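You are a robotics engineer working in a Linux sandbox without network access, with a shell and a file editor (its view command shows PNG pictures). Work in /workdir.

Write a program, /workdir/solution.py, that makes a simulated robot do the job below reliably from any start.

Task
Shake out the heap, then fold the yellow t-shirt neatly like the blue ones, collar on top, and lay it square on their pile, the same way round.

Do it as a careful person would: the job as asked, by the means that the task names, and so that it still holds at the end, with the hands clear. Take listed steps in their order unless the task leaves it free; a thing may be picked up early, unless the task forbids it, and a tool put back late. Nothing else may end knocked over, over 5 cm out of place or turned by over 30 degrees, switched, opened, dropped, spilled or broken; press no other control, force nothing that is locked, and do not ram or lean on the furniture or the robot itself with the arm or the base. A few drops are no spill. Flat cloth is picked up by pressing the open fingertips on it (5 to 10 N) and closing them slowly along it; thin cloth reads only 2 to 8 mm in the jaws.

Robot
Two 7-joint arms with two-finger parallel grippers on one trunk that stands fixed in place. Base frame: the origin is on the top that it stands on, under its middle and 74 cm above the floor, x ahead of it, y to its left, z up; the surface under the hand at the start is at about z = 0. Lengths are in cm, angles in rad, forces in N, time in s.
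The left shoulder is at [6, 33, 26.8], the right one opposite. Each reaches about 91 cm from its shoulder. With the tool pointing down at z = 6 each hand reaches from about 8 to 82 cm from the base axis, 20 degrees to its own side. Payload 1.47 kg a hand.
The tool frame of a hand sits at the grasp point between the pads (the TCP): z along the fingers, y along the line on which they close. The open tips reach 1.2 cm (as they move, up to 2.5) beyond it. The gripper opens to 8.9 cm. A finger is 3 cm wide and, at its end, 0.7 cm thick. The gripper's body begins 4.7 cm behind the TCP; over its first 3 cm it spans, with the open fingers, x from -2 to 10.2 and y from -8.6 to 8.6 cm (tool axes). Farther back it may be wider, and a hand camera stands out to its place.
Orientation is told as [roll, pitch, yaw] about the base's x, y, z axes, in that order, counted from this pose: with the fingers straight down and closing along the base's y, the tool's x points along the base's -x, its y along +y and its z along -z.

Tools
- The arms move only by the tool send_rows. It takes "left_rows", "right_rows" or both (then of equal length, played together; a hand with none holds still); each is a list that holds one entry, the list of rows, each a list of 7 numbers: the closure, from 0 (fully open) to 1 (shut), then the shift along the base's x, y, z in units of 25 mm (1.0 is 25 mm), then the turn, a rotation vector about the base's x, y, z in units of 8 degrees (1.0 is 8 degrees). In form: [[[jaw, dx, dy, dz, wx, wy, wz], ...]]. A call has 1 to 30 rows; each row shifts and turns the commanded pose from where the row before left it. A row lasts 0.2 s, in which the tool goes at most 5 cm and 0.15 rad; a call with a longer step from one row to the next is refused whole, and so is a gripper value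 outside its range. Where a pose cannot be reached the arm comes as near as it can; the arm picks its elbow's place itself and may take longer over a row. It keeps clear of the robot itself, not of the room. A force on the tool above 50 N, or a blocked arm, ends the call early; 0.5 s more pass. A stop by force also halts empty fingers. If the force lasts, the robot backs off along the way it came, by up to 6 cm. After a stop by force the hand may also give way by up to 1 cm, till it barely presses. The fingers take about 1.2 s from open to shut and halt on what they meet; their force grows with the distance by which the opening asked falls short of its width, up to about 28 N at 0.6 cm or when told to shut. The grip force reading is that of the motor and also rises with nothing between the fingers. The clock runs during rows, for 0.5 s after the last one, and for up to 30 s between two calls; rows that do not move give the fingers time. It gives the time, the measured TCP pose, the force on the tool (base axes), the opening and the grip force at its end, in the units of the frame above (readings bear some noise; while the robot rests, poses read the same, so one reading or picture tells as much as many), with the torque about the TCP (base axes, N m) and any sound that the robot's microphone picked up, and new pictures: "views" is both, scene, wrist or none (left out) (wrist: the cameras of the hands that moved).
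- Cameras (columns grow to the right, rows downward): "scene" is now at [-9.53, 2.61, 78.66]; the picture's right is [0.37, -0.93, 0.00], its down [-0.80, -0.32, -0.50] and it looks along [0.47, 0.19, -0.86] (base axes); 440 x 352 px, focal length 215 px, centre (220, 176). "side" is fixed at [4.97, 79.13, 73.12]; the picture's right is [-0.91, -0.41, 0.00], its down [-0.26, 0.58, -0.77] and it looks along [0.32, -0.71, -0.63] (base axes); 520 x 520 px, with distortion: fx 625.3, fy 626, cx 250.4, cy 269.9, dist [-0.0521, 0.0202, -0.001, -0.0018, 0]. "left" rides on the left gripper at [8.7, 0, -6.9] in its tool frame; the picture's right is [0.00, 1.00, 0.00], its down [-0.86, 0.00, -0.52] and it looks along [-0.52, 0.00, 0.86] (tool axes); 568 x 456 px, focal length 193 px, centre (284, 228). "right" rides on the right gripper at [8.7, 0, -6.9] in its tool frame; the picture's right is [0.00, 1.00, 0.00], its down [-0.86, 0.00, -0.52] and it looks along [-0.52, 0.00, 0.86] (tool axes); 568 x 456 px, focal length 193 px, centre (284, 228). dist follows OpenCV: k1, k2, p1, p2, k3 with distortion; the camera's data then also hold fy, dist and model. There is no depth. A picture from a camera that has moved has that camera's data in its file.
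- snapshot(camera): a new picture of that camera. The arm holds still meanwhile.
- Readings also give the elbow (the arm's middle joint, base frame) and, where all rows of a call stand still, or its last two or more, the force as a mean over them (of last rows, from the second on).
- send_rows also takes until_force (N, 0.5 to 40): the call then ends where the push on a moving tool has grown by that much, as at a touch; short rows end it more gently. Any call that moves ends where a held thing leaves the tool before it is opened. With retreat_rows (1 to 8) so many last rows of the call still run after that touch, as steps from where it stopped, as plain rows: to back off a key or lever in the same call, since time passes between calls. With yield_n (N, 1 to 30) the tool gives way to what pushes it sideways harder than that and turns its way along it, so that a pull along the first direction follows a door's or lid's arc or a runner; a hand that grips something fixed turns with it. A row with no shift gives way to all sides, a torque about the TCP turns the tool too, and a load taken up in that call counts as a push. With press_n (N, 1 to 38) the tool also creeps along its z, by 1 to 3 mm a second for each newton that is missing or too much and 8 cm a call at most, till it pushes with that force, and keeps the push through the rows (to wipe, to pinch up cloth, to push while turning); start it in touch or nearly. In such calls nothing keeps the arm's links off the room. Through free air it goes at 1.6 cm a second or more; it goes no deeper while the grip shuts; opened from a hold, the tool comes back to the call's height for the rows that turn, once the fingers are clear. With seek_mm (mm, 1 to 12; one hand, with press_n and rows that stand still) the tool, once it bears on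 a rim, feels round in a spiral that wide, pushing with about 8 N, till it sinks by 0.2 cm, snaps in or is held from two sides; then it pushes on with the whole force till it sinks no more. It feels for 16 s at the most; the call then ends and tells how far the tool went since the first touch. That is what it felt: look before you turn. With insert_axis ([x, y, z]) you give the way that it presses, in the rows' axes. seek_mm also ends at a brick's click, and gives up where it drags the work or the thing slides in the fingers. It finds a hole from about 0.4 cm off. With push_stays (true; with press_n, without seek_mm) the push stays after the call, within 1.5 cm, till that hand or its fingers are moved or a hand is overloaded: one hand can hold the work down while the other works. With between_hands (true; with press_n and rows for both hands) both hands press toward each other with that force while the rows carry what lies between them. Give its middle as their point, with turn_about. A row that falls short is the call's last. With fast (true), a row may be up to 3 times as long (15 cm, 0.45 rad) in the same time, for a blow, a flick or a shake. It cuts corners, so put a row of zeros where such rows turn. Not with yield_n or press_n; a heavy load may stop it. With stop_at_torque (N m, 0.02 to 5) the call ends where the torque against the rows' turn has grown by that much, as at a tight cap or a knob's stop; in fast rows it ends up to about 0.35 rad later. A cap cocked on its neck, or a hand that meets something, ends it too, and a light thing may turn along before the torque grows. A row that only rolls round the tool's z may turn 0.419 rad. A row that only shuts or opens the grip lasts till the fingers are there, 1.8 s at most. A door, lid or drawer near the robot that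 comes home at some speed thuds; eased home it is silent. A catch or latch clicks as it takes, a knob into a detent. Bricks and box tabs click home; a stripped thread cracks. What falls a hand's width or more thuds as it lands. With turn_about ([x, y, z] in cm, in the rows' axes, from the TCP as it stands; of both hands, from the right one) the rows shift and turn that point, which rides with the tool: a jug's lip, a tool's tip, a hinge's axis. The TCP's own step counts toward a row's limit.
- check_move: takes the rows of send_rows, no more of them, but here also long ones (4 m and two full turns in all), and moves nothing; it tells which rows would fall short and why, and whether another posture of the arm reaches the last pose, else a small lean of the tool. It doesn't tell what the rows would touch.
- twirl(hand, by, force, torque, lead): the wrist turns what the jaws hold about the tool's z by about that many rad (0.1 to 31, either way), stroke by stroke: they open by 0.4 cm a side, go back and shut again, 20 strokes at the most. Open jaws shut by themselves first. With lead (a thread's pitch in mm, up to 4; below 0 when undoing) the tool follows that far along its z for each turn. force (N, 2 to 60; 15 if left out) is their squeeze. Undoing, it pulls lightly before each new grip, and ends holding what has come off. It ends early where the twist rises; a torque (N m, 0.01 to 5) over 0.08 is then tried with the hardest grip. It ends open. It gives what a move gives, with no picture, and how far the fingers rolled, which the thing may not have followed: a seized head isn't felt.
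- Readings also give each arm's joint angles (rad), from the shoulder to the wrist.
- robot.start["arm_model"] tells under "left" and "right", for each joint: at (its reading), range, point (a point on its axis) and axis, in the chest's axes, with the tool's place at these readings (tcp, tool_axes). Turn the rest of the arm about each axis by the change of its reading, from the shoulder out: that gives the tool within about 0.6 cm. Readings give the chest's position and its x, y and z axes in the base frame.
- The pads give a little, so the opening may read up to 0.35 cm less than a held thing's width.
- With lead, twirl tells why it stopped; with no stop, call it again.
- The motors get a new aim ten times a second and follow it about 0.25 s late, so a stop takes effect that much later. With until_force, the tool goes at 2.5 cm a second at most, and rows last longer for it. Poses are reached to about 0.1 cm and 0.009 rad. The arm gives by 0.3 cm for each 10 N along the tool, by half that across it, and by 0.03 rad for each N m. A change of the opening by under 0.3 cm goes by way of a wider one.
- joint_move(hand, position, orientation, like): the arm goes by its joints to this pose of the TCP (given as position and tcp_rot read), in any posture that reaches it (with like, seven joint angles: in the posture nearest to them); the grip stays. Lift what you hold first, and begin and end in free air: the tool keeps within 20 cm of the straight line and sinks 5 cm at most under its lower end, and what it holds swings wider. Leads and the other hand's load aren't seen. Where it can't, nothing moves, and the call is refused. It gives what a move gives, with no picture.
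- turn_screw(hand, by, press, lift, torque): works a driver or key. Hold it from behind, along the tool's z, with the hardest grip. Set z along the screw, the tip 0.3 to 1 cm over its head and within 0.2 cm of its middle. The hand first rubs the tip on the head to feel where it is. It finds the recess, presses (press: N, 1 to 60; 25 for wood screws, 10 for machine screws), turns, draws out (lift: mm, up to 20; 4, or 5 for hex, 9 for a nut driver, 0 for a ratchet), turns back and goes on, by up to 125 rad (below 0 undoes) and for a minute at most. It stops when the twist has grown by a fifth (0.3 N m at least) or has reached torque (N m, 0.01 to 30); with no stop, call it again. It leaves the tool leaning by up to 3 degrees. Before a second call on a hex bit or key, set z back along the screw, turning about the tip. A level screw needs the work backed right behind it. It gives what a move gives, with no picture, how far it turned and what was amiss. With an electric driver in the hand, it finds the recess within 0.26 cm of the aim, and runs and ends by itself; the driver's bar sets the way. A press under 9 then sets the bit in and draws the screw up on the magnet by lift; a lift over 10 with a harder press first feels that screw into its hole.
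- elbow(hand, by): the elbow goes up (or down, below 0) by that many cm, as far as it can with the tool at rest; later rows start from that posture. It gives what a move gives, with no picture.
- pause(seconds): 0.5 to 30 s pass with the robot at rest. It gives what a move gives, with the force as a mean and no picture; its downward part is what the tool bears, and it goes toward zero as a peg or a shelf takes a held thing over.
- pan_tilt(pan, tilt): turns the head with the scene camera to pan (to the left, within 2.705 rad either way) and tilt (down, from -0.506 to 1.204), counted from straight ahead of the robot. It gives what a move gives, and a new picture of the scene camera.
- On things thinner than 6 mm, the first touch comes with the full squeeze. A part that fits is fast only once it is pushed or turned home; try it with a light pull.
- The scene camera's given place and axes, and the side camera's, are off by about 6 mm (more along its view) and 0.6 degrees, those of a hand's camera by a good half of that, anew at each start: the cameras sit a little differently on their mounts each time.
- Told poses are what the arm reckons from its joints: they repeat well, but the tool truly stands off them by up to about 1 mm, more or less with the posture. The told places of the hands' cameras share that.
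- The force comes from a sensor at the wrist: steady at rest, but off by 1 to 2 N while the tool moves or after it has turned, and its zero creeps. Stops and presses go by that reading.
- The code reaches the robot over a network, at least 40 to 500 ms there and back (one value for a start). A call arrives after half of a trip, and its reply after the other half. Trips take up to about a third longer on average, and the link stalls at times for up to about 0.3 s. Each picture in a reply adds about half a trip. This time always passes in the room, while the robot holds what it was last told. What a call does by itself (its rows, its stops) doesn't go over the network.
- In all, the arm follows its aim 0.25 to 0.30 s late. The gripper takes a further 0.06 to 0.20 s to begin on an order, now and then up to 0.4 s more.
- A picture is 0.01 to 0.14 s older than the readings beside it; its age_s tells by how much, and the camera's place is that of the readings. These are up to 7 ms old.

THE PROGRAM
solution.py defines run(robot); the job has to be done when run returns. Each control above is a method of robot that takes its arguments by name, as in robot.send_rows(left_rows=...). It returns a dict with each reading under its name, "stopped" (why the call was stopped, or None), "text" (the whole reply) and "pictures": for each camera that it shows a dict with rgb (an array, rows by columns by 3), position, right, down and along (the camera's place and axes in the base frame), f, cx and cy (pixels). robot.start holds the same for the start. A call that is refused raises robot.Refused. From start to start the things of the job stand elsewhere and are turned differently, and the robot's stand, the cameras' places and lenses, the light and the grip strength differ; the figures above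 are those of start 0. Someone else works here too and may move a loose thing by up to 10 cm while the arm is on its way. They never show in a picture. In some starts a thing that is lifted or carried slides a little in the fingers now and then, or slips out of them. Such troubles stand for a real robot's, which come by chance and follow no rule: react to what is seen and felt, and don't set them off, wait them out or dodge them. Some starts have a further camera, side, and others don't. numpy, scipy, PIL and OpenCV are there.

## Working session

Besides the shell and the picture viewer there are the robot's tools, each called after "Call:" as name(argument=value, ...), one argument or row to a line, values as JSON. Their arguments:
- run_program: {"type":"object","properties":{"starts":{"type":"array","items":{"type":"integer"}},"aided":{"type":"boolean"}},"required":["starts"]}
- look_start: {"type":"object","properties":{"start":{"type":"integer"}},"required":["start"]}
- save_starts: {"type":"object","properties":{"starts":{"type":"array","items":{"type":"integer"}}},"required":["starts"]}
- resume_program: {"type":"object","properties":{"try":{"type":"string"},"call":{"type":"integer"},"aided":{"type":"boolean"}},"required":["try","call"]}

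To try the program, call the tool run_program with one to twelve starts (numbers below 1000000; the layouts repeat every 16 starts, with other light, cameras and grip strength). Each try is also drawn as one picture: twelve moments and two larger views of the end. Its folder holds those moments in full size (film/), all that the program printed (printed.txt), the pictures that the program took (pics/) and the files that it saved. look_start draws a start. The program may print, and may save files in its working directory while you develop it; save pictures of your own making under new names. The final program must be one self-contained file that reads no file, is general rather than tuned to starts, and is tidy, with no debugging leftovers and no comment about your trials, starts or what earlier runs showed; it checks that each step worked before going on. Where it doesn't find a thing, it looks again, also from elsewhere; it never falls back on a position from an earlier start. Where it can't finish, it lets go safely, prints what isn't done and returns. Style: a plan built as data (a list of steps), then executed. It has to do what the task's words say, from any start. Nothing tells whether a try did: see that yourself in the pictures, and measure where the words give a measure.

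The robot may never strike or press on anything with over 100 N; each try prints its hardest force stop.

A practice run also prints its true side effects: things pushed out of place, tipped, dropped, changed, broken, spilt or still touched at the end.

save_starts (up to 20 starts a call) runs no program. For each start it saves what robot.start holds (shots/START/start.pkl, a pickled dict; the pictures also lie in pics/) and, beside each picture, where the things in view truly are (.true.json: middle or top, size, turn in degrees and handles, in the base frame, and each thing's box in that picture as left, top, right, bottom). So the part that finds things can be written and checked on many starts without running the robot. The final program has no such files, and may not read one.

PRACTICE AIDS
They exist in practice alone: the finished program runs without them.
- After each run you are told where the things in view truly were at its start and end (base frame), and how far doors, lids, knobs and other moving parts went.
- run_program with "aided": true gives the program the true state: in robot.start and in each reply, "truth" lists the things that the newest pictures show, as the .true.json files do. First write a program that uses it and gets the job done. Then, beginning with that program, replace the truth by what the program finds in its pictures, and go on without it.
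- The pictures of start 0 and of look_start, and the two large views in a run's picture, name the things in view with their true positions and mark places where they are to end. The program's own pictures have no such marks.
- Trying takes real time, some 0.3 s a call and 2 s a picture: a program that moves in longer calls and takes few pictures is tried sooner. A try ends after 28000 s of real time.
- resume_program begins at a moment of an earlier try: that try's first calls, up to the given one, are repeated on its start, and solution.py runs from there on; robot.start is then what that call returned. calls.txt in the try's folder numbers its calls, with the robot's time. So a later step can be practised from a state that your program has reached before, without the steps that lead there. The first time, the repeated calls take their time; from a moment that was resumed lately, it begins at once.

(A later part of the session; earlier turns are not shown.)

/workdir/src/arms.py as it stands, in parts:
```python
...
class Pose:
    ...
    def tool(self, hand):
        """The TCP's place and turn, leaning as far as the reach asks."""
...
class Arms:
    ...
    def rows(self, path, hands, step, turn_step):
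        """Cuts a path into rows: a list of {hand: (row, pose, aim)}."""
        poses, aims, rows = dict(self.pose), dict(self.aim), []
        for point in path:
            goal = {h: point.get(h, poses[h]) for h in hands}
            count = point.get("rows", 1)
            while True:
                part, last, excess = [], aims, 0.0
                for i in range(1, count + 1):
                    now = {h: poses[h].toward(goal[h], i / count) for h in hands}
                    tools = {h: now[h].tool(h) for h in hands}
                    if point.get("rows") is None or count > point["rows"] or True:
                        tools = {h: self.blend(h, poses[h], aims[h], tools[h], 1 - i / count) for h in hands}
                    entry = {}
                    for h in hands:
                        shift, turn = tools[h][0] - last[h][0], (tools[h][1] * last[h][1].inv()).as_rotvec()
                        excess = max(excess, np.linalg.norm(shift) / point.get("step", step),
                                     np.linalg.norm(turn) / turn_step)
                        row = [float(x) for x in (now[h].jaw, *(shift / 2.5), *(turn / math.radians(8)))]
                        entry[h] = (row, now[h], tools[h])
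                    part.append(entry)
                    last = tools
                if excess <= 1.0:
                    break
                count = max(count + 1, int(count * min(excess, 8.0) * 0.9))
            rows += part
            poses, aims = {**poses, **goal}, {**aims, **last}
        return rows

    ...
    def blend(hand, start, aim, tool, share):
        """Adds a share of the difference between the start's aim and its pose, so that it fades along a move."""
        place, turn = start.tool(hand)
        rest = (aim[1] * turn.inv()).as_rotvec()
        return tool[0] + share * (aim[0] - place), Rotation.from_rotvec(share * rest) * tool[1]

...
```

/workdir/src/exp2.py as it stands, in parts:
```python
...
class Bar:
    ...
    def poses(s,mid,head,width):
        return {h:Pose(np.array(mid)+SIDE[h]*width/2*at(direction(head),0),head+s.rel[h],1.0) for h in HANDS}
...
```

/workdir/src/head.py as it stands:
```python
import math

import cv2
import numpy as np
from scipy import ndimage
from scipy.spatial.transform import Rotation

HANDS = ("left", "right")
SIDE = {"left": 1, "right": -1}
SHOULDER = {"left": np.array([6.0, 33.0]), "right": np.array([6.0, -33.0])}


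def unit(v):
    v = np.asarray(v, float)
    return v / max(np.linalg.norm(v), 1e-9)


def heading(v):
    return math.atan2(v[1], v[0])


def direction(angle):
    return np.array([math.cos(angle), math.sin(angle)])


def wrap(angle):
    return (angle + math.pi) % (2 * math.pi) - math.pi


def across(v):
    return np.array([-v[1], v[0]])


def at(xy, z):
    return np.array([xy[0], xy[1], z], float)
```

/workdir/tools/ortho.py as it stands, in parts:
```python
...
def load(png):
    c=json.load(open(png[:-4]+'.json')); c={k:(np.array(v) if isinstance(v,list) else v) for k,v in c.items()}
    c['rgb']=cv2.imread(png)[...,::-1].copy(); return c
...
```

```bash
cd /workdir && cat src/pics.py src/dev.py src/exp2.py
```

```text
# ---------------------------------------------------------------- pictures

CELL = 0.25
X_TOP, Y_LEFT, MAP_SHAPE = 85.0, 125.0, (420, 720)


def cells_to_xy(cells):
    """(column, row) of the table map to base x, y."""
    cells = np.asarray(cells, float)
    return np.stack([X_TOP - CELL * cells[..., 1], Y_LEFT - CELL * cells[..., 0]], -1)


def xy_to_cells(xy):
    xy = np.asarray(xy, float)
    return np.stack([(Y_LEFT - xy[..., 1]) / CELL, (X_TOP - xy[..., 0]) / CELL], -1)


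MAP_XY = cells_to_xy(np.stack(np.meshgrid(np.arange(MAP_SHAPE[1]), np.arange(MAP_SHAPE[0])), -1))


def project(picture, points):
    d = np.asarray(points, float) - np.asarray(picture["position"])
    depth = np.maximum(d @ np.asarray(picture["along"]), 1e-3)
    u = picture["cx"] + picture["f"] * (d @ np.asarray(picture["right"])) / depth
    v = picture["cy"] + picture["f"] * (d @ np.asarray(picture["down"])) / depth
    return np.stack([u, v], -1) - 0.5


class View:
    """A picture laid onto a level plane, as a map of the table."""

    def __init__(self, picture, z=0.5, on_hand=True):
        self.picture = picture
        uv = project(picture, np.dstack([MAP_XY, np.full(MAP_SHAPE, z)])).astype(np.float32)
        rgb = np.asarray(picture["rgb"], np.float32)
        clear = np.ones(rgb.shape[:2], np.uint8)
        if on_hand:
            clear[int(picture["cy"] + 0.16 * picture["f"]):] = 0
        self.seen = cv2.remap(clear, uv[..., 0], uv[..., 1], cv2.INTER_NEAREST) > 0
        self.rgb = cv2.remap(rgb, uv[..., 0], uv[..., 1], cv2.INTER_LINEAR, borderMode=cv2.BORDER_REPLICATE)
        r, g, b = np.moveaxis(np.log(cv2.GaussianBlur(self.rgb, (0, 0), 0.8) + 8), 2, 0)
        self.yellow, self.warm = (g - b) - 0.7 * (r - g), r - b
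        table = self.seen & (MAP_XY[..., 0] > 0) & (MAP_XY[..., 0] < 65) & (self.warm > 0.25)
        self.wood_yellow = float(np.percentile(self.yellow[table], 40)) if table.any() else 0.2
        self.wood_warm = float(np.percentile(self.warm[table], 40)) if table.any() else 0.6

    def shirt(self):
        return largest(self.seen & (self.yellow > self.wood_yellow + 0.2), 40.0)

    def pile(self):
        return largest(self.seen & (self.warm < -0.22), 150.0)


def disc(radius):
    size = 2 * int(round(radius / CELL)) + 1
    return cv2.getStructuringElement(cv2.MORPH_ELLIPSE, (size, size))


def largest(mask, least_area):
    """The largest patch of a mask with its holes filled, as a Shape, or None."""
    mask = cv2.morphologyEx(mask.astype(np.uint8), cv2.MORPH_CLOSE, disc(0.5))
    mask = cv2.morphologyEx(mask, cv2.MORPH_OPEN, disc(0.25))
    count, labels, stats, _ = cv2.connectedComponentsWithStats(mask)
    if count < 2 or stats[1:, cv2.CC_STAT_AREA].max() * CELL ** 2 < least_area:
        return None
    return Shape(ndimage.binary_fill_holes(labels == 1 + np.argmax(stats[1:, cv2.CC_STAT_AREA])))


class Shape:
    """A patch on the table map."""

    def __init__(self, mask):
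        self.mask = mask
        self.points = MAP_XY[mask]
        self.area = len(self.points) * CELL ** 2
        self.centre = self.points.mean(0)
        contours, _ = cv2.findContours(mask.astype(np.uint8), cv2.RETR_EXTERNAL, cv2.CHAIN_APPROX_NONE)
        self.outline = cells_to_xy(max(contours, key=len)[:, 0])

    def outward(self, tip, radius=5.0):
        near = self.points[np.linalg.norm(self.points - tip, axis=1) < radius]
        return unit(tip - near.mean(0))

    def farthest_from(self, xy):
        return self.outline[np.argmax(np.linalg.norm(self.outline - xy, axis=1))]

    def loose_end(self):
        """The point of the outline that sticks out farthest from the bulk."""
        bulk = cv2.morphologyEx(self.mask.astype(np.uint8), cv2.MORPH_OPEN, disc(4.5))
        if not bulk.any():
            return self.farthest_from(self.centre)
        away = ndimage.distance_transform_edt(bulk == 0)
        cells = np.rint(xy_to_cells(self.outline)).astype(int)
        return self.outline[np.argmax(away[cells[:, 1], cells[:, 0]])]
import time as _time, pickle as _pickle
_T0=_time.time(); _LOG=open('log.txt','w'); _N=[0]
def trace(*a):
    print(*a,file=_LOG); _LOG.flush()
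def true_shirt(r):
    for t in r.get('truth') or []:
        if t['name']=='yellow t-shirt': return t
def trace_reply(r):
    _N[0]+=1
    f=lambda v:' '.join(f'{x:.1f}' for x in v)
    trace(f"  #{_N[0]} r{_time.time()-_T0:.0f} t{r['time_s']}",r['stopped'] or '',*[f"{h[0].upper()}[{f(r[h+'_position'])}] F[{f(r[h+'_contact_force'])}] o{r[h+'_opening']} j7 {r[h+'_joint angles'][6]:.1f} ez{r[h+'_elbow'][2]:.0f}" for h in('left','right')])
    t=true_shirt(r)
    if t: trace('       T',*['['+f(c)+']' for c in t['own_corners']],'n['+f(t['neck'])+']',t['lies_open'],t['top_z'])
_K=[0]
def keep(tag,view,marks=(),shape=None,lines=(),reply=None):
    _K[0]+=1
    im=np.clip(view.rgb[...,::-1],0,255).astype(np.uint8); im[~view.seen]//=3
    im=cv2.resize(im,None,fx=2,fy=2,interpolation=cv2.INTER_CUBIC)
    px=lambda p:np.rint(xy_to_cells(np.asarray(p)[...,:2])*2+0.5).astype(np.int32)
    if shape is not None: im[tuple(px(shape.outline[::3])[:,::-1].T)]=(255,0,255)
    for l in lines: cv2.polylines(im,[px(l)],True,(255,255,0),1)
    for m in marks: cv2.drawMarker(im,tuple(map(int,px(m))),(0,0,255),0,9,1)
    c=shape.centre if shape is not None else np.array([40,20.])
    a=px(c); im=np.pad(im,((300,300),(300,300),(0,0)))[a[1]+300-240:a[1]+300+240,a[0]+300-280:a[0]+300+280]
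    cv2.imwrite(f'v{_K[0]:02d}_{tag}.jpg',im)
    _pickle.dump((view.picture,reply.get('truth') if reply else None),open(f'v{_K[0]:02d}_{tag}.pkl','wb'))
PINCH_JAW=0.5
def look(a,centre):
    p=at(centre+[-8,0],42)
    if np.linalg.norm(p[:2]-SHOULDER['left'])<24: p[0]=6+math.sqrt(24**2-(p[1]-33)**2)
    q=at([30,min(centre[1]-40,-15)],38)
    a.follow([a.raised(HANDS,9),{'left':Pose(p,wound('left',p,0.0),0.0,0.2),'right':Pose(q,-1.2,0.0)}],views='wrist')
    return View(a.reply['pictures']['left'])
def grip_yaw(hand,xy,yaw,turn,later,outward_cost=0.0):
    lean=needed_lean(hand,at(xy,0))
    if lean is None: raise Setback('reach')
    if abs(lean)>0.08:
        b=bearing(hand,xy); off=wrap(2*(yaw-b))/2; lim=0.08/abs(lean)
        yaw=yaw-off+float(np.clip(off,-lim,lim))
    best=None
    for flip in (0,math.pi):
        y0=wound(hand,xy,yaw+flip); y1=y0+turn
        m=max(abs(y0-bearing(hand,xy)),abs(y1-bearing(hand,later)))
        m=max(m-2.4,0)*10+(1 if flip else 0)
        if lean<-0.02 and abs(y0-bearing(hand,xy))>1.8: m+=20
        if best is None or m<best[0]: best=(m,y0)
    return best[1]
def pinch(a,grips,over=9,jaw=PINCH_JAW):
    a.follow([{h:Pose(at(xy,over),yaw,jaw) for h,(xy,yaw) in grips.items()},
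              {h:Pose(at(xy,3.0),yaw,jaw) for h,(xy,yaw) in grips.items()}])
    z={h:1.3*abs(math.sin(needed_lean(h,at(xy,0))))-0.4 for h,(xy,yaw) in grips.items()}
    a.follow([{**{h:a.pose[h].but(p=at(a.pose[h].p,z[h])) for h in grips},'rows':3}],touching=True)
    a.follow([{**a.shifted(grips,[0,0,0.25],jaw=1.0),'rows':5},{**a.shifted(grips,[0,0,0.35],jaw=1.0),'rows':3}],touching=True)
def shake(a,hands,by,n=2,**kw):
    here=a.shifted(hands); there=a.shifted(hands,np.array(by))
    a.follow([there,there,here,here]*n,step=14.5,fast=True,**kw)
class Bar:
    """two hands as the ends of a level bar"""
    def __init__(s,a):
        s.a=a; l,r=a.pose['left'],a.pose['right']
        s.mid=(l.p+r.p)/2; s.head=heading(l.p-r.p); s.width=np.linalg.norm((l.p-r.p)[:2])
        s.rel={h:a.pose[h].yaw-s.head for h in HANDS}
    def poses(s,mid,head,width):
        return {h:Pose(np.array(mid)+SIDE[h]*width/2*at(direction(head),0),head+s.rel[h],1.0) for h in HANDS}
    def to(s,mid=None,head=None,width=None):
        mid=s.mid if mid is None else np.array(mid,float); head=s.head if head is None else s.head+wrap(head-s.head); width=width or s.width
        n=max(1,math.ceil(abs(head-s.head)/0.44))
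        path=[s.poses(s.mid+(mid-s.mid)*i/n,s.head+(head-s.head)*i/n,s.width+(width-s.width)*i/n) for i in range(1,n+1)]
        s.mid,s.head,s.width=mid,head,width
        return path
def stretch(a,most,ease=0.6):
    b=Bar(a); a.follow(b.to(width=b.width+most),step=0.4,until_force=1.5)
    b=Bar(a); trace('stretched',b.width); b.width-=ease; return b
def release(a,hands):
    a.follow([{h:a.pose[h].but(jaw=PINCH_JAW) for h in hands}],touching=True)
def lay(a,b,end,way,length,drag=3):
    """the bar ends at `end`, having moved along `way`"""
    start=end-way*(length+drag)
    path=b.to(at(start,length+4))+b.to(at(start+way*6,length-3))+b.to(at(end-way*3,4))+b.to(at(end,1.2))
    a.follow(path,step=4)
    release(a,HANDS)
def two_pinch(a,pts,yaws,head,mid):
    h0=heading(pts['left']-pts['right']); turn=wrap(head-h0); W=np.linalg.norm(pts['left']-pts['right'])
    pinch(a,{h:(pts[h],grip_yaw(h,pts[h],yaws[h],turn,mid+SIDE[h]*W/2*direction(head))) for h in HANDS})
def run(robot):
    a=Arms(robot)
    T=robot.start['truth']; yr=[t for t in T if t['name']=='blue link lead'][0]; far=68.4+yr['centre'][0]-29.8; yr=yr['corners'][0][1]
    var=int(round(true_shirt(robot.start)['centre'][0]*10))
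    d={297:7,312:5,292:7,334:9,301:11,280:13,252:9,250:9,313:7,258:7,263:11,367:5,298:13,306:9,354:7,325:11}[var]; trace('variant',d)
    c=max(yr+19,0)
    views=[View(p,3.0,k!='scene') for k,p in robot.start['pictures'].items() if k!='side']
    heap=max((s for s in (v.shirt() for v in views) if s),key=lambda s:s.area)
    v=look(a,heap.centre+[0,-4]); s=v.shirt(); tip=s.loose_end(); out=s.outward(tip); g=tip-2*out
    keep('heap',v,[tip,g],s,reply=a.reply)
    ys=max(yr+4,-10)
    A=np.array([44,min(ys+28,38)])
    a.follow([{'left':Pose(at(A+[-6,36],30),1.3,0.0)}])
    y0=grip_yaw('right',g,heading(out),0,A)
    pinch(a,{'right':(g,y0)})
    back=unit(np.array([28,A[1]-34])-A); y1=y0+wrap(heading(back)-heading(out))
    a.follow([a.shifted(['right'],[0,0,10]),{'right':Pose(at(A,60),y1,1.0)}])
    shake(a,['right'],[0,0,-8])
    p=at(A-back*4,30)
    a.follow([{'right':Pose(at(A-back*2,55),y1,1.0)},{'right':Pose(at(A+back*5,48),y1,1.0)},{'right':Pose(at(A+back*36,20),y1,1.0)}],step=4)
    a.follow([{'left':Pose(p,wound('left',p,heading(-back)),PINCH_JAW)}],views='wrist')
    v=View(a.reply['pictures']['left']); s=v.shirt(); tip=s.outline[np.argmin(s.outline@back)]; out=s.outward(tip); g=tip-2*out
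    keep('line',v,[tip,g],s,reply=a.reply)
    head=math.radians(75); end=np.array([25,ys])+26*direction(head); mid=end+[10,0]
    yl=grip_yaw('left',g,heading(-back)+0.5*wrap(heading(out)-heading(-back)),wrap(head-heading(-back)),mid+26*direction(head))
    pinch(a,{'left':(g,yl)})
    a.follow([a.shifted(['left'],[0,0,20])],touching=True)
    b=Bar(a); a.follow(b.to(at(mid,40),head,48))
    b=stretch(a,12)
    shake(a,HANDS,[10,0,3],views='both')
    lay(a,b,end,across(direction(head)),32)
    v=look(a,np.array([41,ys+22])); s=v.shirt(); t=true_shirt(a.reply)
    i=int(np.argmin(np.linalg.norm(s.outline-t['neck'][:2],axis=1))); n=len(s.outline)
    sh=[]
    for sg in(1,-1):
        j=i
        while np.linalg.norm(s.outline[j%n]-s.outline[i])<5.8+d*0.95: j+=sg
        e=s.outline[j%n]; o=s.outward(e,4); sh.append((e-1.5*o,o))
    S1=np.array(t['own_corners'][2][:2]); sh.sort(key=lambda q:np.linalg.norm(q[0]-S1))
    pts={'left':sh[0][0],'right':sh[1][0]}; h0=heading(pts['left']-pts['right'])
    keep('diag',v,list(pts.values()),s,reply=a.reply)
    mid=np.array([36,c])
    two_pinch(a,pts,{'left':h0,'right':h0+math.pi},math.pi/2,mid)
    b=Bar(a); a.follow(b.to(at(b.mid+0.5*at(s.centre-b.mid[:2],0),30),width=b.width-1)+b.to(at(mid,50),math.pi/2))
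    b=stretch(a,6)
    shake(a,HANDS,[9,0,0],views='both')
    lay(a,b,np.array([far-7,c]),np.array([1,0]),43,drag=1)
    v=look(a,np.array([42,c])); s=v.shirt(); keep('flat',v,[],s,reply=a.reply); trace('area',s.area)
    # hem hold
    cs={h:s.outline[np.argmax(s.outline@[-1,SIDE[h]*0.6])] for h in HANDS}
    pts={h:cs[h]-2*s.outward(cs[h]) for h in HANDS}; h0=heading(pts['left']-pts['right'])
    two_pinch(a,pts,{'left':h0,'right':h0+math.pi},math.pi/2,mid)
    b=Bar(a); a.follow(b.to(at([40,c],30),width=b.width-1)+b.to(at([44,c],50),math.pi/2))
    b=stretch(a,6)
    shake(a,HANDS,[-9,0,0],views='both')
    lay(a,b,np.array([far-49,c]),np.array([-1,0]),44,drag=1)
    v=look(a,np.array([42,c])); s=v.shirt(); keep('hem',v,list(pts.values()),s,reply=a.reply); trace('area',s.area)
_run=run
def run(robot):
    try: _run(robot)
    except Exception as e:
        import traceback; trace('FAIL',repr(e),traceback.format_exc()[-500:])
```

```bash
cd /workdir && cat tools/fake.py tools/sheet.py tools/build.sh tools/mont.py
```

```text
"""Kinematic stand-in for the robot: catches coding errors without the simulator."""
import pickle,sys,os,copy,math,numpy as np
from scipy.spatial.transform import Rotation as R
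class Fake:
    class Refused(Exception): pass
    def __init__(s,n,pics=None):
        s.start=pickle.load(open(f'/workdir/shots/{n}/start.pkl','rb')); s.r=dict(s.start)
        import json
        s.start['truth']=json.load(open(f'/workdir/shots/{n}/pics/000_scene.true.json'))['things']
        s.pics=pics; s.calls=0
    def send_rows(s,left_rows=None,right_rows=None,views=None,fast=False,**k):
        r=s.r=dict(s.r); s.calls+=1
        for h,rows in(('left',left_rows),('right',right_rows)):
            if not rows: continue
            assert 1<=len(rows[0])<=30
            for row in rows[0]:
                m=3 if fast else 1
                assert np.linalg.norm(row[1:4])*2.5<=5*m+1e-6,row
                assert np.linalg.norm(row[4:])*math.radians(8)<=0.15*m+1e-6,row
                assert 0<=row[0]<=1,row
                r[h+'_position']=list(np.array(r[h+'_position'])+2.5*np.array(row[1:4]))
                r[h+'_tcp_rot']=list((R.from_rotvec(np.array(row[4:])*math.radians(8))*R.from_euler('xyz',r[h+'_tcp_rot'])).as_euler('xyz'))
                r[h+'_opening']=round(max(0.4,8.9*(1-row[0])),2)
        r['time_s']=round(r['time_s']+0.8+0.2*len((left_rows or right_rows)[0]),1)
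        return r
if __name__=='__main__':
    os.makedirs('/tmp/fake',exist_ok=True); os.chdir('/tmp/fake'); sys.path.insert(0,'/workdir')
    import solution; solution.run(Fake(int(sys.argv[1])))
import sys,glob,re; sys.path.insert(0,'/workdir/tools')
from mont import mont
# sheet.py RUN 'pattern,pattern' width [starts]
run=sys.argv[1]; pats=sys.argv[2].split(','); w=int(sys.argv[3]); cols=int(sys.argv[4]) if len(sys.argv)>4 else len(pats)
ds=sorted(glob.glob(f'/workdir/runs/{run}_start*'),key=lambda d:int(d.split('start')[1]))
if len(sys.argv)>5: ds=[d for d in ds if d.split('start')[1] in sys.argv[5].split(',')]
fs=[];ls=[]
for d in ds:
    for p in pats:
        every=p.endswith('+'); p=p.rstrip('+')
        g=sorted(glob.glob(f'{d}/v*{p}.jpg'))
        for f in (g if every else g[-1:] or ['none']): fs.append(f); ls.append(d.split('start')[1]+' '+f.split('/')[-1][1:-4])
mont(fs,'/workdir/view/a.png',cols,w,ls)
#!/bin/bash
cd /workdir; cat "$@" > solution.py; python3 -m py_compile solution.py && date
import sys,cv2,numpy as np
def mont(files,out,cols=4,w=440,labels=None):
    ims=[]
    for i,f in enumerate(files):
        im=cv2.imread(f) if isinstance(f,str) else f
        if im is None: im=np.zeros((100,125,3),np.uint8)
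        im=cv2.resize(im,(w,int(im.shape[0]*w/im.shape[1])),interpolation=cv2.INTER_AREA if w<im.shape[1] else cv2.INTER_CUBIC)
        lab=labels[i] if labels else (f[-30:] if isinstance(f,str) else str(i))
        cv2.putText(im,lab,(3,14),0,0.45,(0,0,0),3);cv2.putText(im,lab,(3,14),0,0.45,(255,255,255),1)
        ims.append(im)
    h=max(i.shape[0] for i in ims)
    ims=[np.pad(i,((0,h-i.shape[0]),(0,0),(0,0))) for i in ims]
    while len(ims)%cols: ims.append(np.zeros_like(ims[0]))
    cv2.imwrite(out,np.vstack([np.hstack(ims[i:i+cols]) for i in range(0,len(ims),cols)]))
if __name__=='__main__':
    mont(sys.argv[4:],sys.argv[1],int(sys.argv[2]),int(sys.argv[3]))
```

View /workdir/start0/pics/000_scene.png

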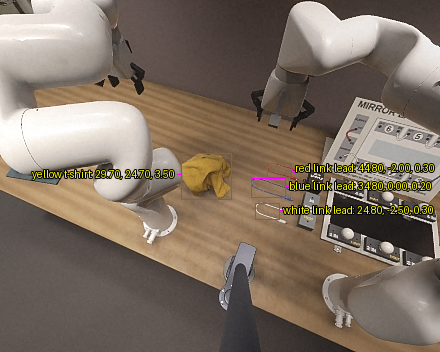

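```bash
cd /workdir && cat shots/0/pics/000_scene.true.json | python3 -c "
import json,sys
d=json.load(sys.stdin)
for k,v in d.items():
    if k!='things': print(k,v)
for t in d['things']: print(json.dumps(t)[:900])
"; ls runs/007_start1 runs/007_start1/film; cat runs/007_start1/calls.txt | cut -c1-150 | head -50
```

```text
time_s 0.0
{"name": "yellow t-shirt", "centre": [29.7, 24.7, 3.5], "corners": [[20.6, 28.0, 4.5], [23.6, 14.7, 0.4], [38.7, 17.8, 0.2], [30.6, 34.1, 4.5]], "top_z": 9.7, "own_corners": [[28.8, 29.5, 0.1], [30.7, 24.5, 0.1], [22.9, 15.1, 0.1], [25.2, 23.3, 0.1]], "lies_open": 0.16, "neck": [26.5, 22.5, 5.8], "box": [181, 153, 231, 199]}
{"name": "blue link lead", "centre": [34.8, 0.0, 0.2], "corners": [[33.2, 5.8, 0.2], [32.6, -7.3, 0.6], [37.0, -7.3, 0.6], [36.4, 5.8, 0.2]], "top_z": 0.6, "box": [251, 178, 285, 197]}
{"name": "red link lead", "centre": [44.8, -2.0, 0.3], "corners": [[43.1, 1.6, 0.2], [42.6, -7.3, 0.6], [47.0, -7.3, 0.6], [46.5, 1.6, 0.2]], "top_z": 0.6, "box": [267, 163, 291, 177]}
{"name": "blue barrel plug", "centre": [37.0, -9.3, 0.6], "size": [1.1, 1.1, 4.2], "yaw": 180.0, "tilt": 90, "foot_top_z": [0.0, 1.1]}
{"name": "red barrel plug", "centre": [42.6, -9.3, 0.6], "size": [1.1, 1.1, 4.2], "yaw": -3.0, "tilt": 90, "foot_top_z": [0.0, 1.1]}
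{"name": "blue barrel plug", "centre": [32.6, -9.3, 0.6], "size": [1.1, 1.1, 4.2], "yaw": 0.0, "tilt": 90, "foot_top_z": [0.0, 1.1]}
{"name": "red barrel plug", "centre": [47.0, -9.3, 0.6], "size": [1.1, 1.1, 4.2], "yaw": -176.0, "tilt": 90, "foot_top_z": [0.0, 1.1]}
{"name": "white link lead", "centre": [24.8, -2.5, 0.3], "corners": [[23.2, 0.8, 0.2], [22.6, -7.3, 0.6], [27.0, -7.3, 0.6], [26.4, 0.8, 0.2]], "top_z": 0.6, "box": [255, 203, 279, 219]}
{"name": "white barrel plug", "centre": [27.0, -9.3, 0.6], "size": [1.1, 1.1, 4.2], "yaw": -175.0, "tilt": 90, "foot_top_z": [0.0, 1.1]}
{"name": "white barrel plug", "centre": [22.6, -9.3, 0.6], "size": [1.1, 1.1, 4.2], "yaw": -4.0, "tilt": 90, "foot_top_z": [0.0, 1.1]}
runs/007_start1:
calls.txt
film
film.png
log.txt
pics
printed.txt
solution.py
v01_wide.jpg
v01_wide.pkl
v02_heap.jpg
v02_heap.pkl
v03_line.jpg
v03_line.pkl
v04_diag.jpg
v04_diag.pkl
v05_flat.jpg
v05_flat.pkl

runs/007_start1/film:
00_0s.png
01_7s.png
02_24s.png
03_26s.png
04_40s.png
05_46s.png
06_60s.png
07_65s.png
08_95s.png
09_98s.png
10_109s.png
11_109s.png
1 6.7 s send_rows
2 8.4 s send_rows
3 10.8 s send_rows
4 15.4 s send_rows
5 16.7 s send_rows
6 20.1 s send_rows
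7 23.6 s send_rows
8 25.9 s send_rows
9 30.7 s send_rows
10 33.1 s send_rows
11 35.3 s send_rows
12 36.6 s send_rows
13 39.8 s send_rows
14 46.3 s send_rows
15 51.0 s send_rows
16 53.6 s send_rows
17 59.9 s send_rows
18 61.3 s send_rows
19 65.0 s send_rows
20 68.8 s send_rows
21 69.8 s send_rows
22 87.1 s send_rows
23 90.8 s send_rows
24 95.0 s send_rows
25 97.7 s send_rows
26 103.0 s send_rows
27 105.4 s send_rows
28 109.1 s send_rows
```

View /workdir/runs/007_start1/film.png

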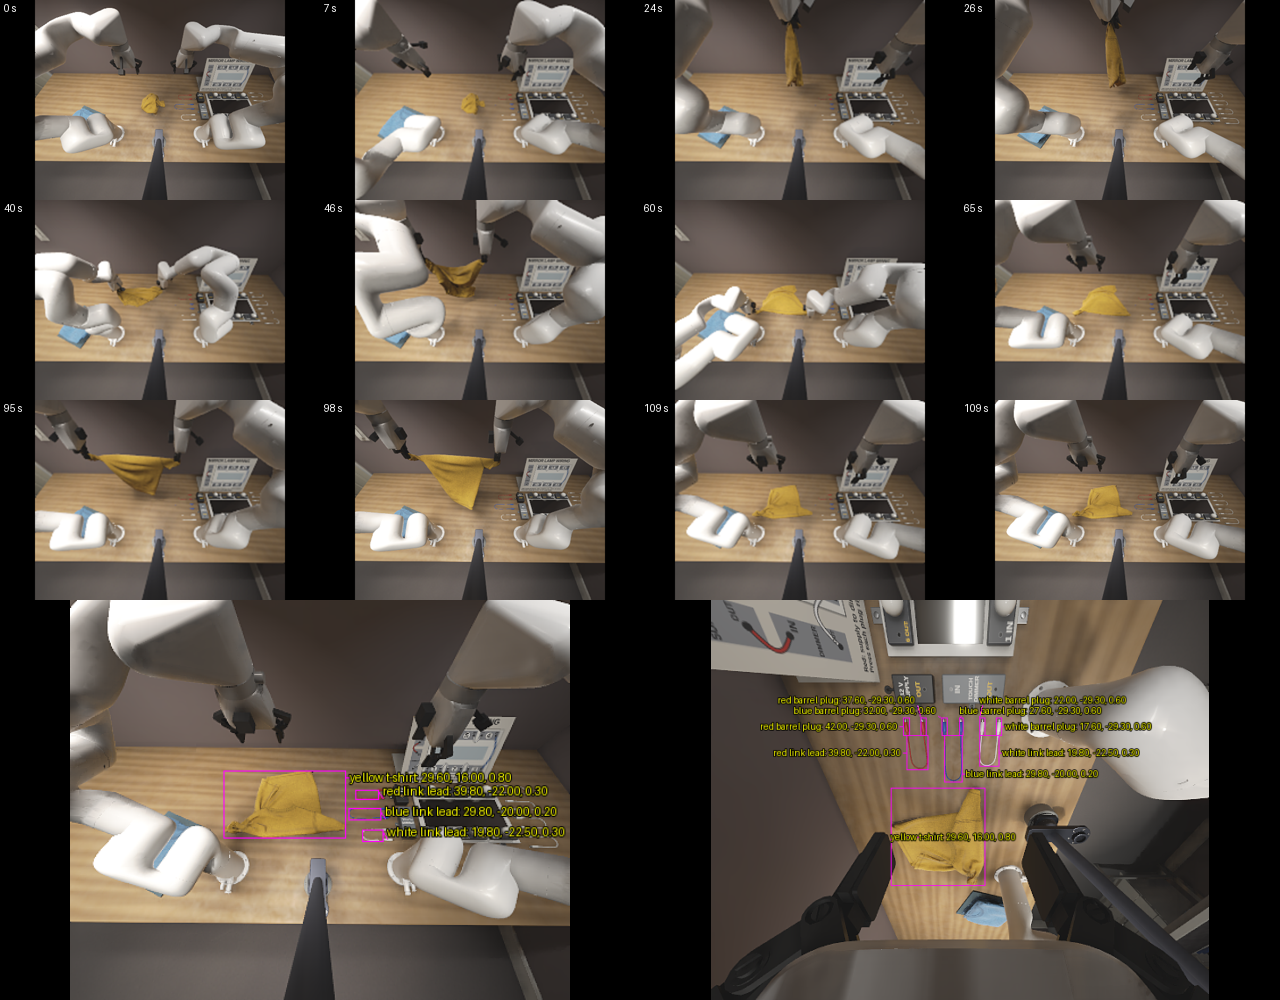

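```bash
cd /workdir && python3 tools/sheet.py 007 line,diag,flat 330 6 1,9,15,0,8 && cat runs/007_start1/printed.txt | head -20
```

```text
(no output)
```

View /workdir/view/a.png

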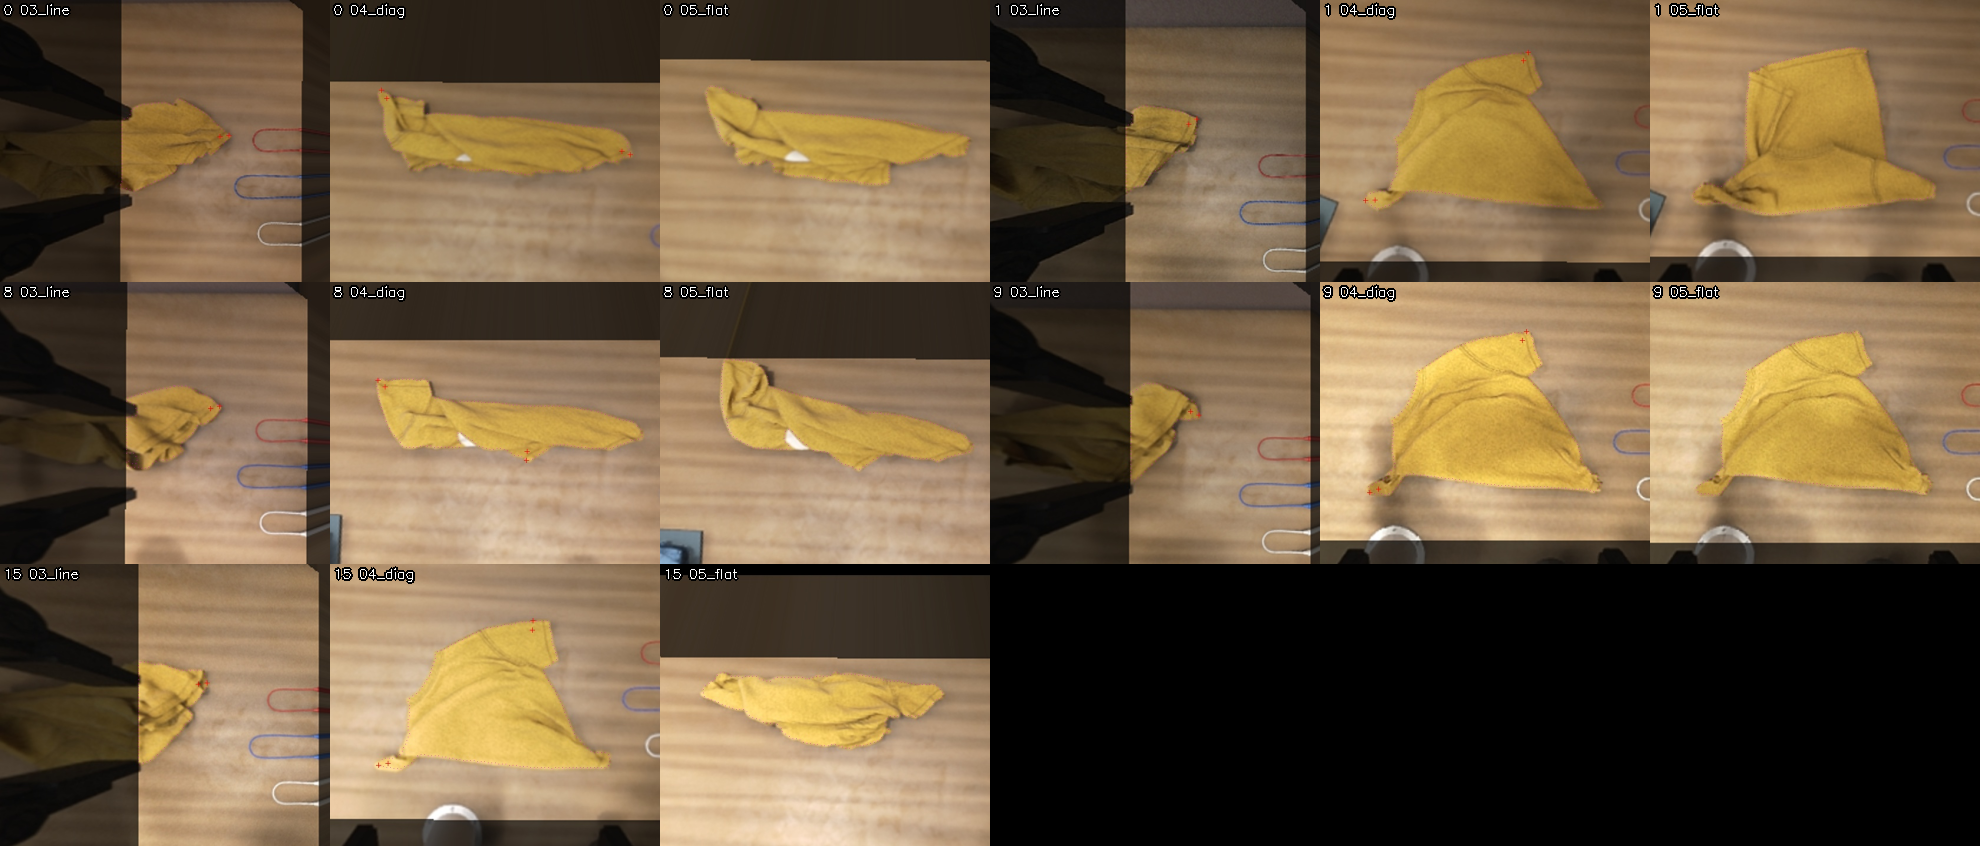

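```bash
cd /workdir && python3 - <<'E'
import re
s=open('src/arms.py').read()
s=s.replace('''                    tools = {h: now[h].tool(h) for h in hands}
                    if point.get("rows") is None or count > point["rows"] or True:
                        tools = {h: self.blend(h, poses[h], aims[h], tools[h], 1 - i / count) for h in hands}
''','''                    tools = {h: self.blend(h, poses[h], aims[h], now[h].tool(h), 1 - i / count) for h in hands}
''')
open('src/arms.py','w').write(s)
s=open('src/exp2.py').read()
s=s.replace("A=np.array([44,min(ys+28,38)])","A=np.array([44 if ys<0 else 41,min(ys+28,32)])").replace("at(A,60),y1","at(A,59),y1")
open('src/exp2.py','w').write(s)
s=open('tools/fake.py').read()
s=s.replace("s.pics=pics; s.calls=0","s.pics=pics; s.calls=0; s.r['truth']=s.start['truth']")
open('tools/fake.py','w').write(s)
E
tools/build.sh src/head.py src/arms.py src/pics.py src/dev.py src/exp2.py; for n in 0 1 7 8 11 12; do python3 tools/fake.py $n; echo == $n; grep -c '#' /tmp/fake/log.txt; grep -A6 FAIL /tmp/fake/log.txt | head -1 | cut -c1-200; done
python3 - <<'E'
import json,glob
for n in range(16):
    for f in sorted(glob.glob(f'/workdir/shots/{n}/pics/*.true.json')):
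        d=json.load(open(f))
        ts=[t for t in d['things'] if 'lead' not in t['name'] and 'plug' not in t['name'] and 'yellow' not in t['name']]
        if ts: print(n,f[-20:],[(t['name'],t.get('centre'),t.get('size'),t.get('yaw')) for t in ts][:4]); break
E
```

```text
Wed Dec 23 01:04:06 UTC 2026
== 0
38
== 1
38
Still running in the background as job /tmp/bash_jobs.1000/1e3746fe2d69 (pid 2095).
```

```bash
cd /workdir && kill -- -$(cat /tmp/bash_jobs.1000/1e3746fe2d69/pid); sed -i 's/<5.8+d\*0.95: j+=sg/<5.8+d*0.95 and abs(j-i)<n\/\/3: j+=sg/' src/exp2.py
tools/build.sh src/head.py src/arms.py src/pics.py src/dev.py src/exp2.py; for n in 7 8 11 12; do timeout 20 python3 tools/fake.py $n; echo == $n; grep -c '#' /tmp/fake/log.txt; grep -A6 FAIL /tmp/fake/log.txt | head -1 | cut -c1-200; done
timeout 20 python3 - <<'E'
import json,glob
for n in range(16):
    for f in sorted(glob.glob(f'/workdir/shots/{n}/pics/*.true.json')):
        d=json.load(open(f))
        ts=[t for t in d['things'] if 'lead' not in t['name'] and 'plug' not in t['name'] and 'yellow' not in t['name']]
        if ts: print(n,f[-20:],[(t['name'],t.get('centre'),t.get('size'),t.get('yaw')) for t in ts][:4]); break
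E
```

```text
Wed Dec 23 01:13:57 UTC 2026
== 7
38
== 8
35
FAIL Setback('the right hand cannot reach [69. 30. 48.]') /solution.py", line 153, in follow
== 11
37
== 12
38
8 s/000_left.true.json [('wiring chart', [61.2, -30.0, 13.3], [42.0, 19.3, 26.5], -90.0)]
11 s/000_left.true.json [('wiring chart', [56.2, -75.0, 13.3], [42.0, 19.3, 26.5], -90.0)]
12 s/000_left.true.json [('wiring chart', [61.2, -30.0, 13.3], [42.0, 19.3, 26.5], -90.0)]
```

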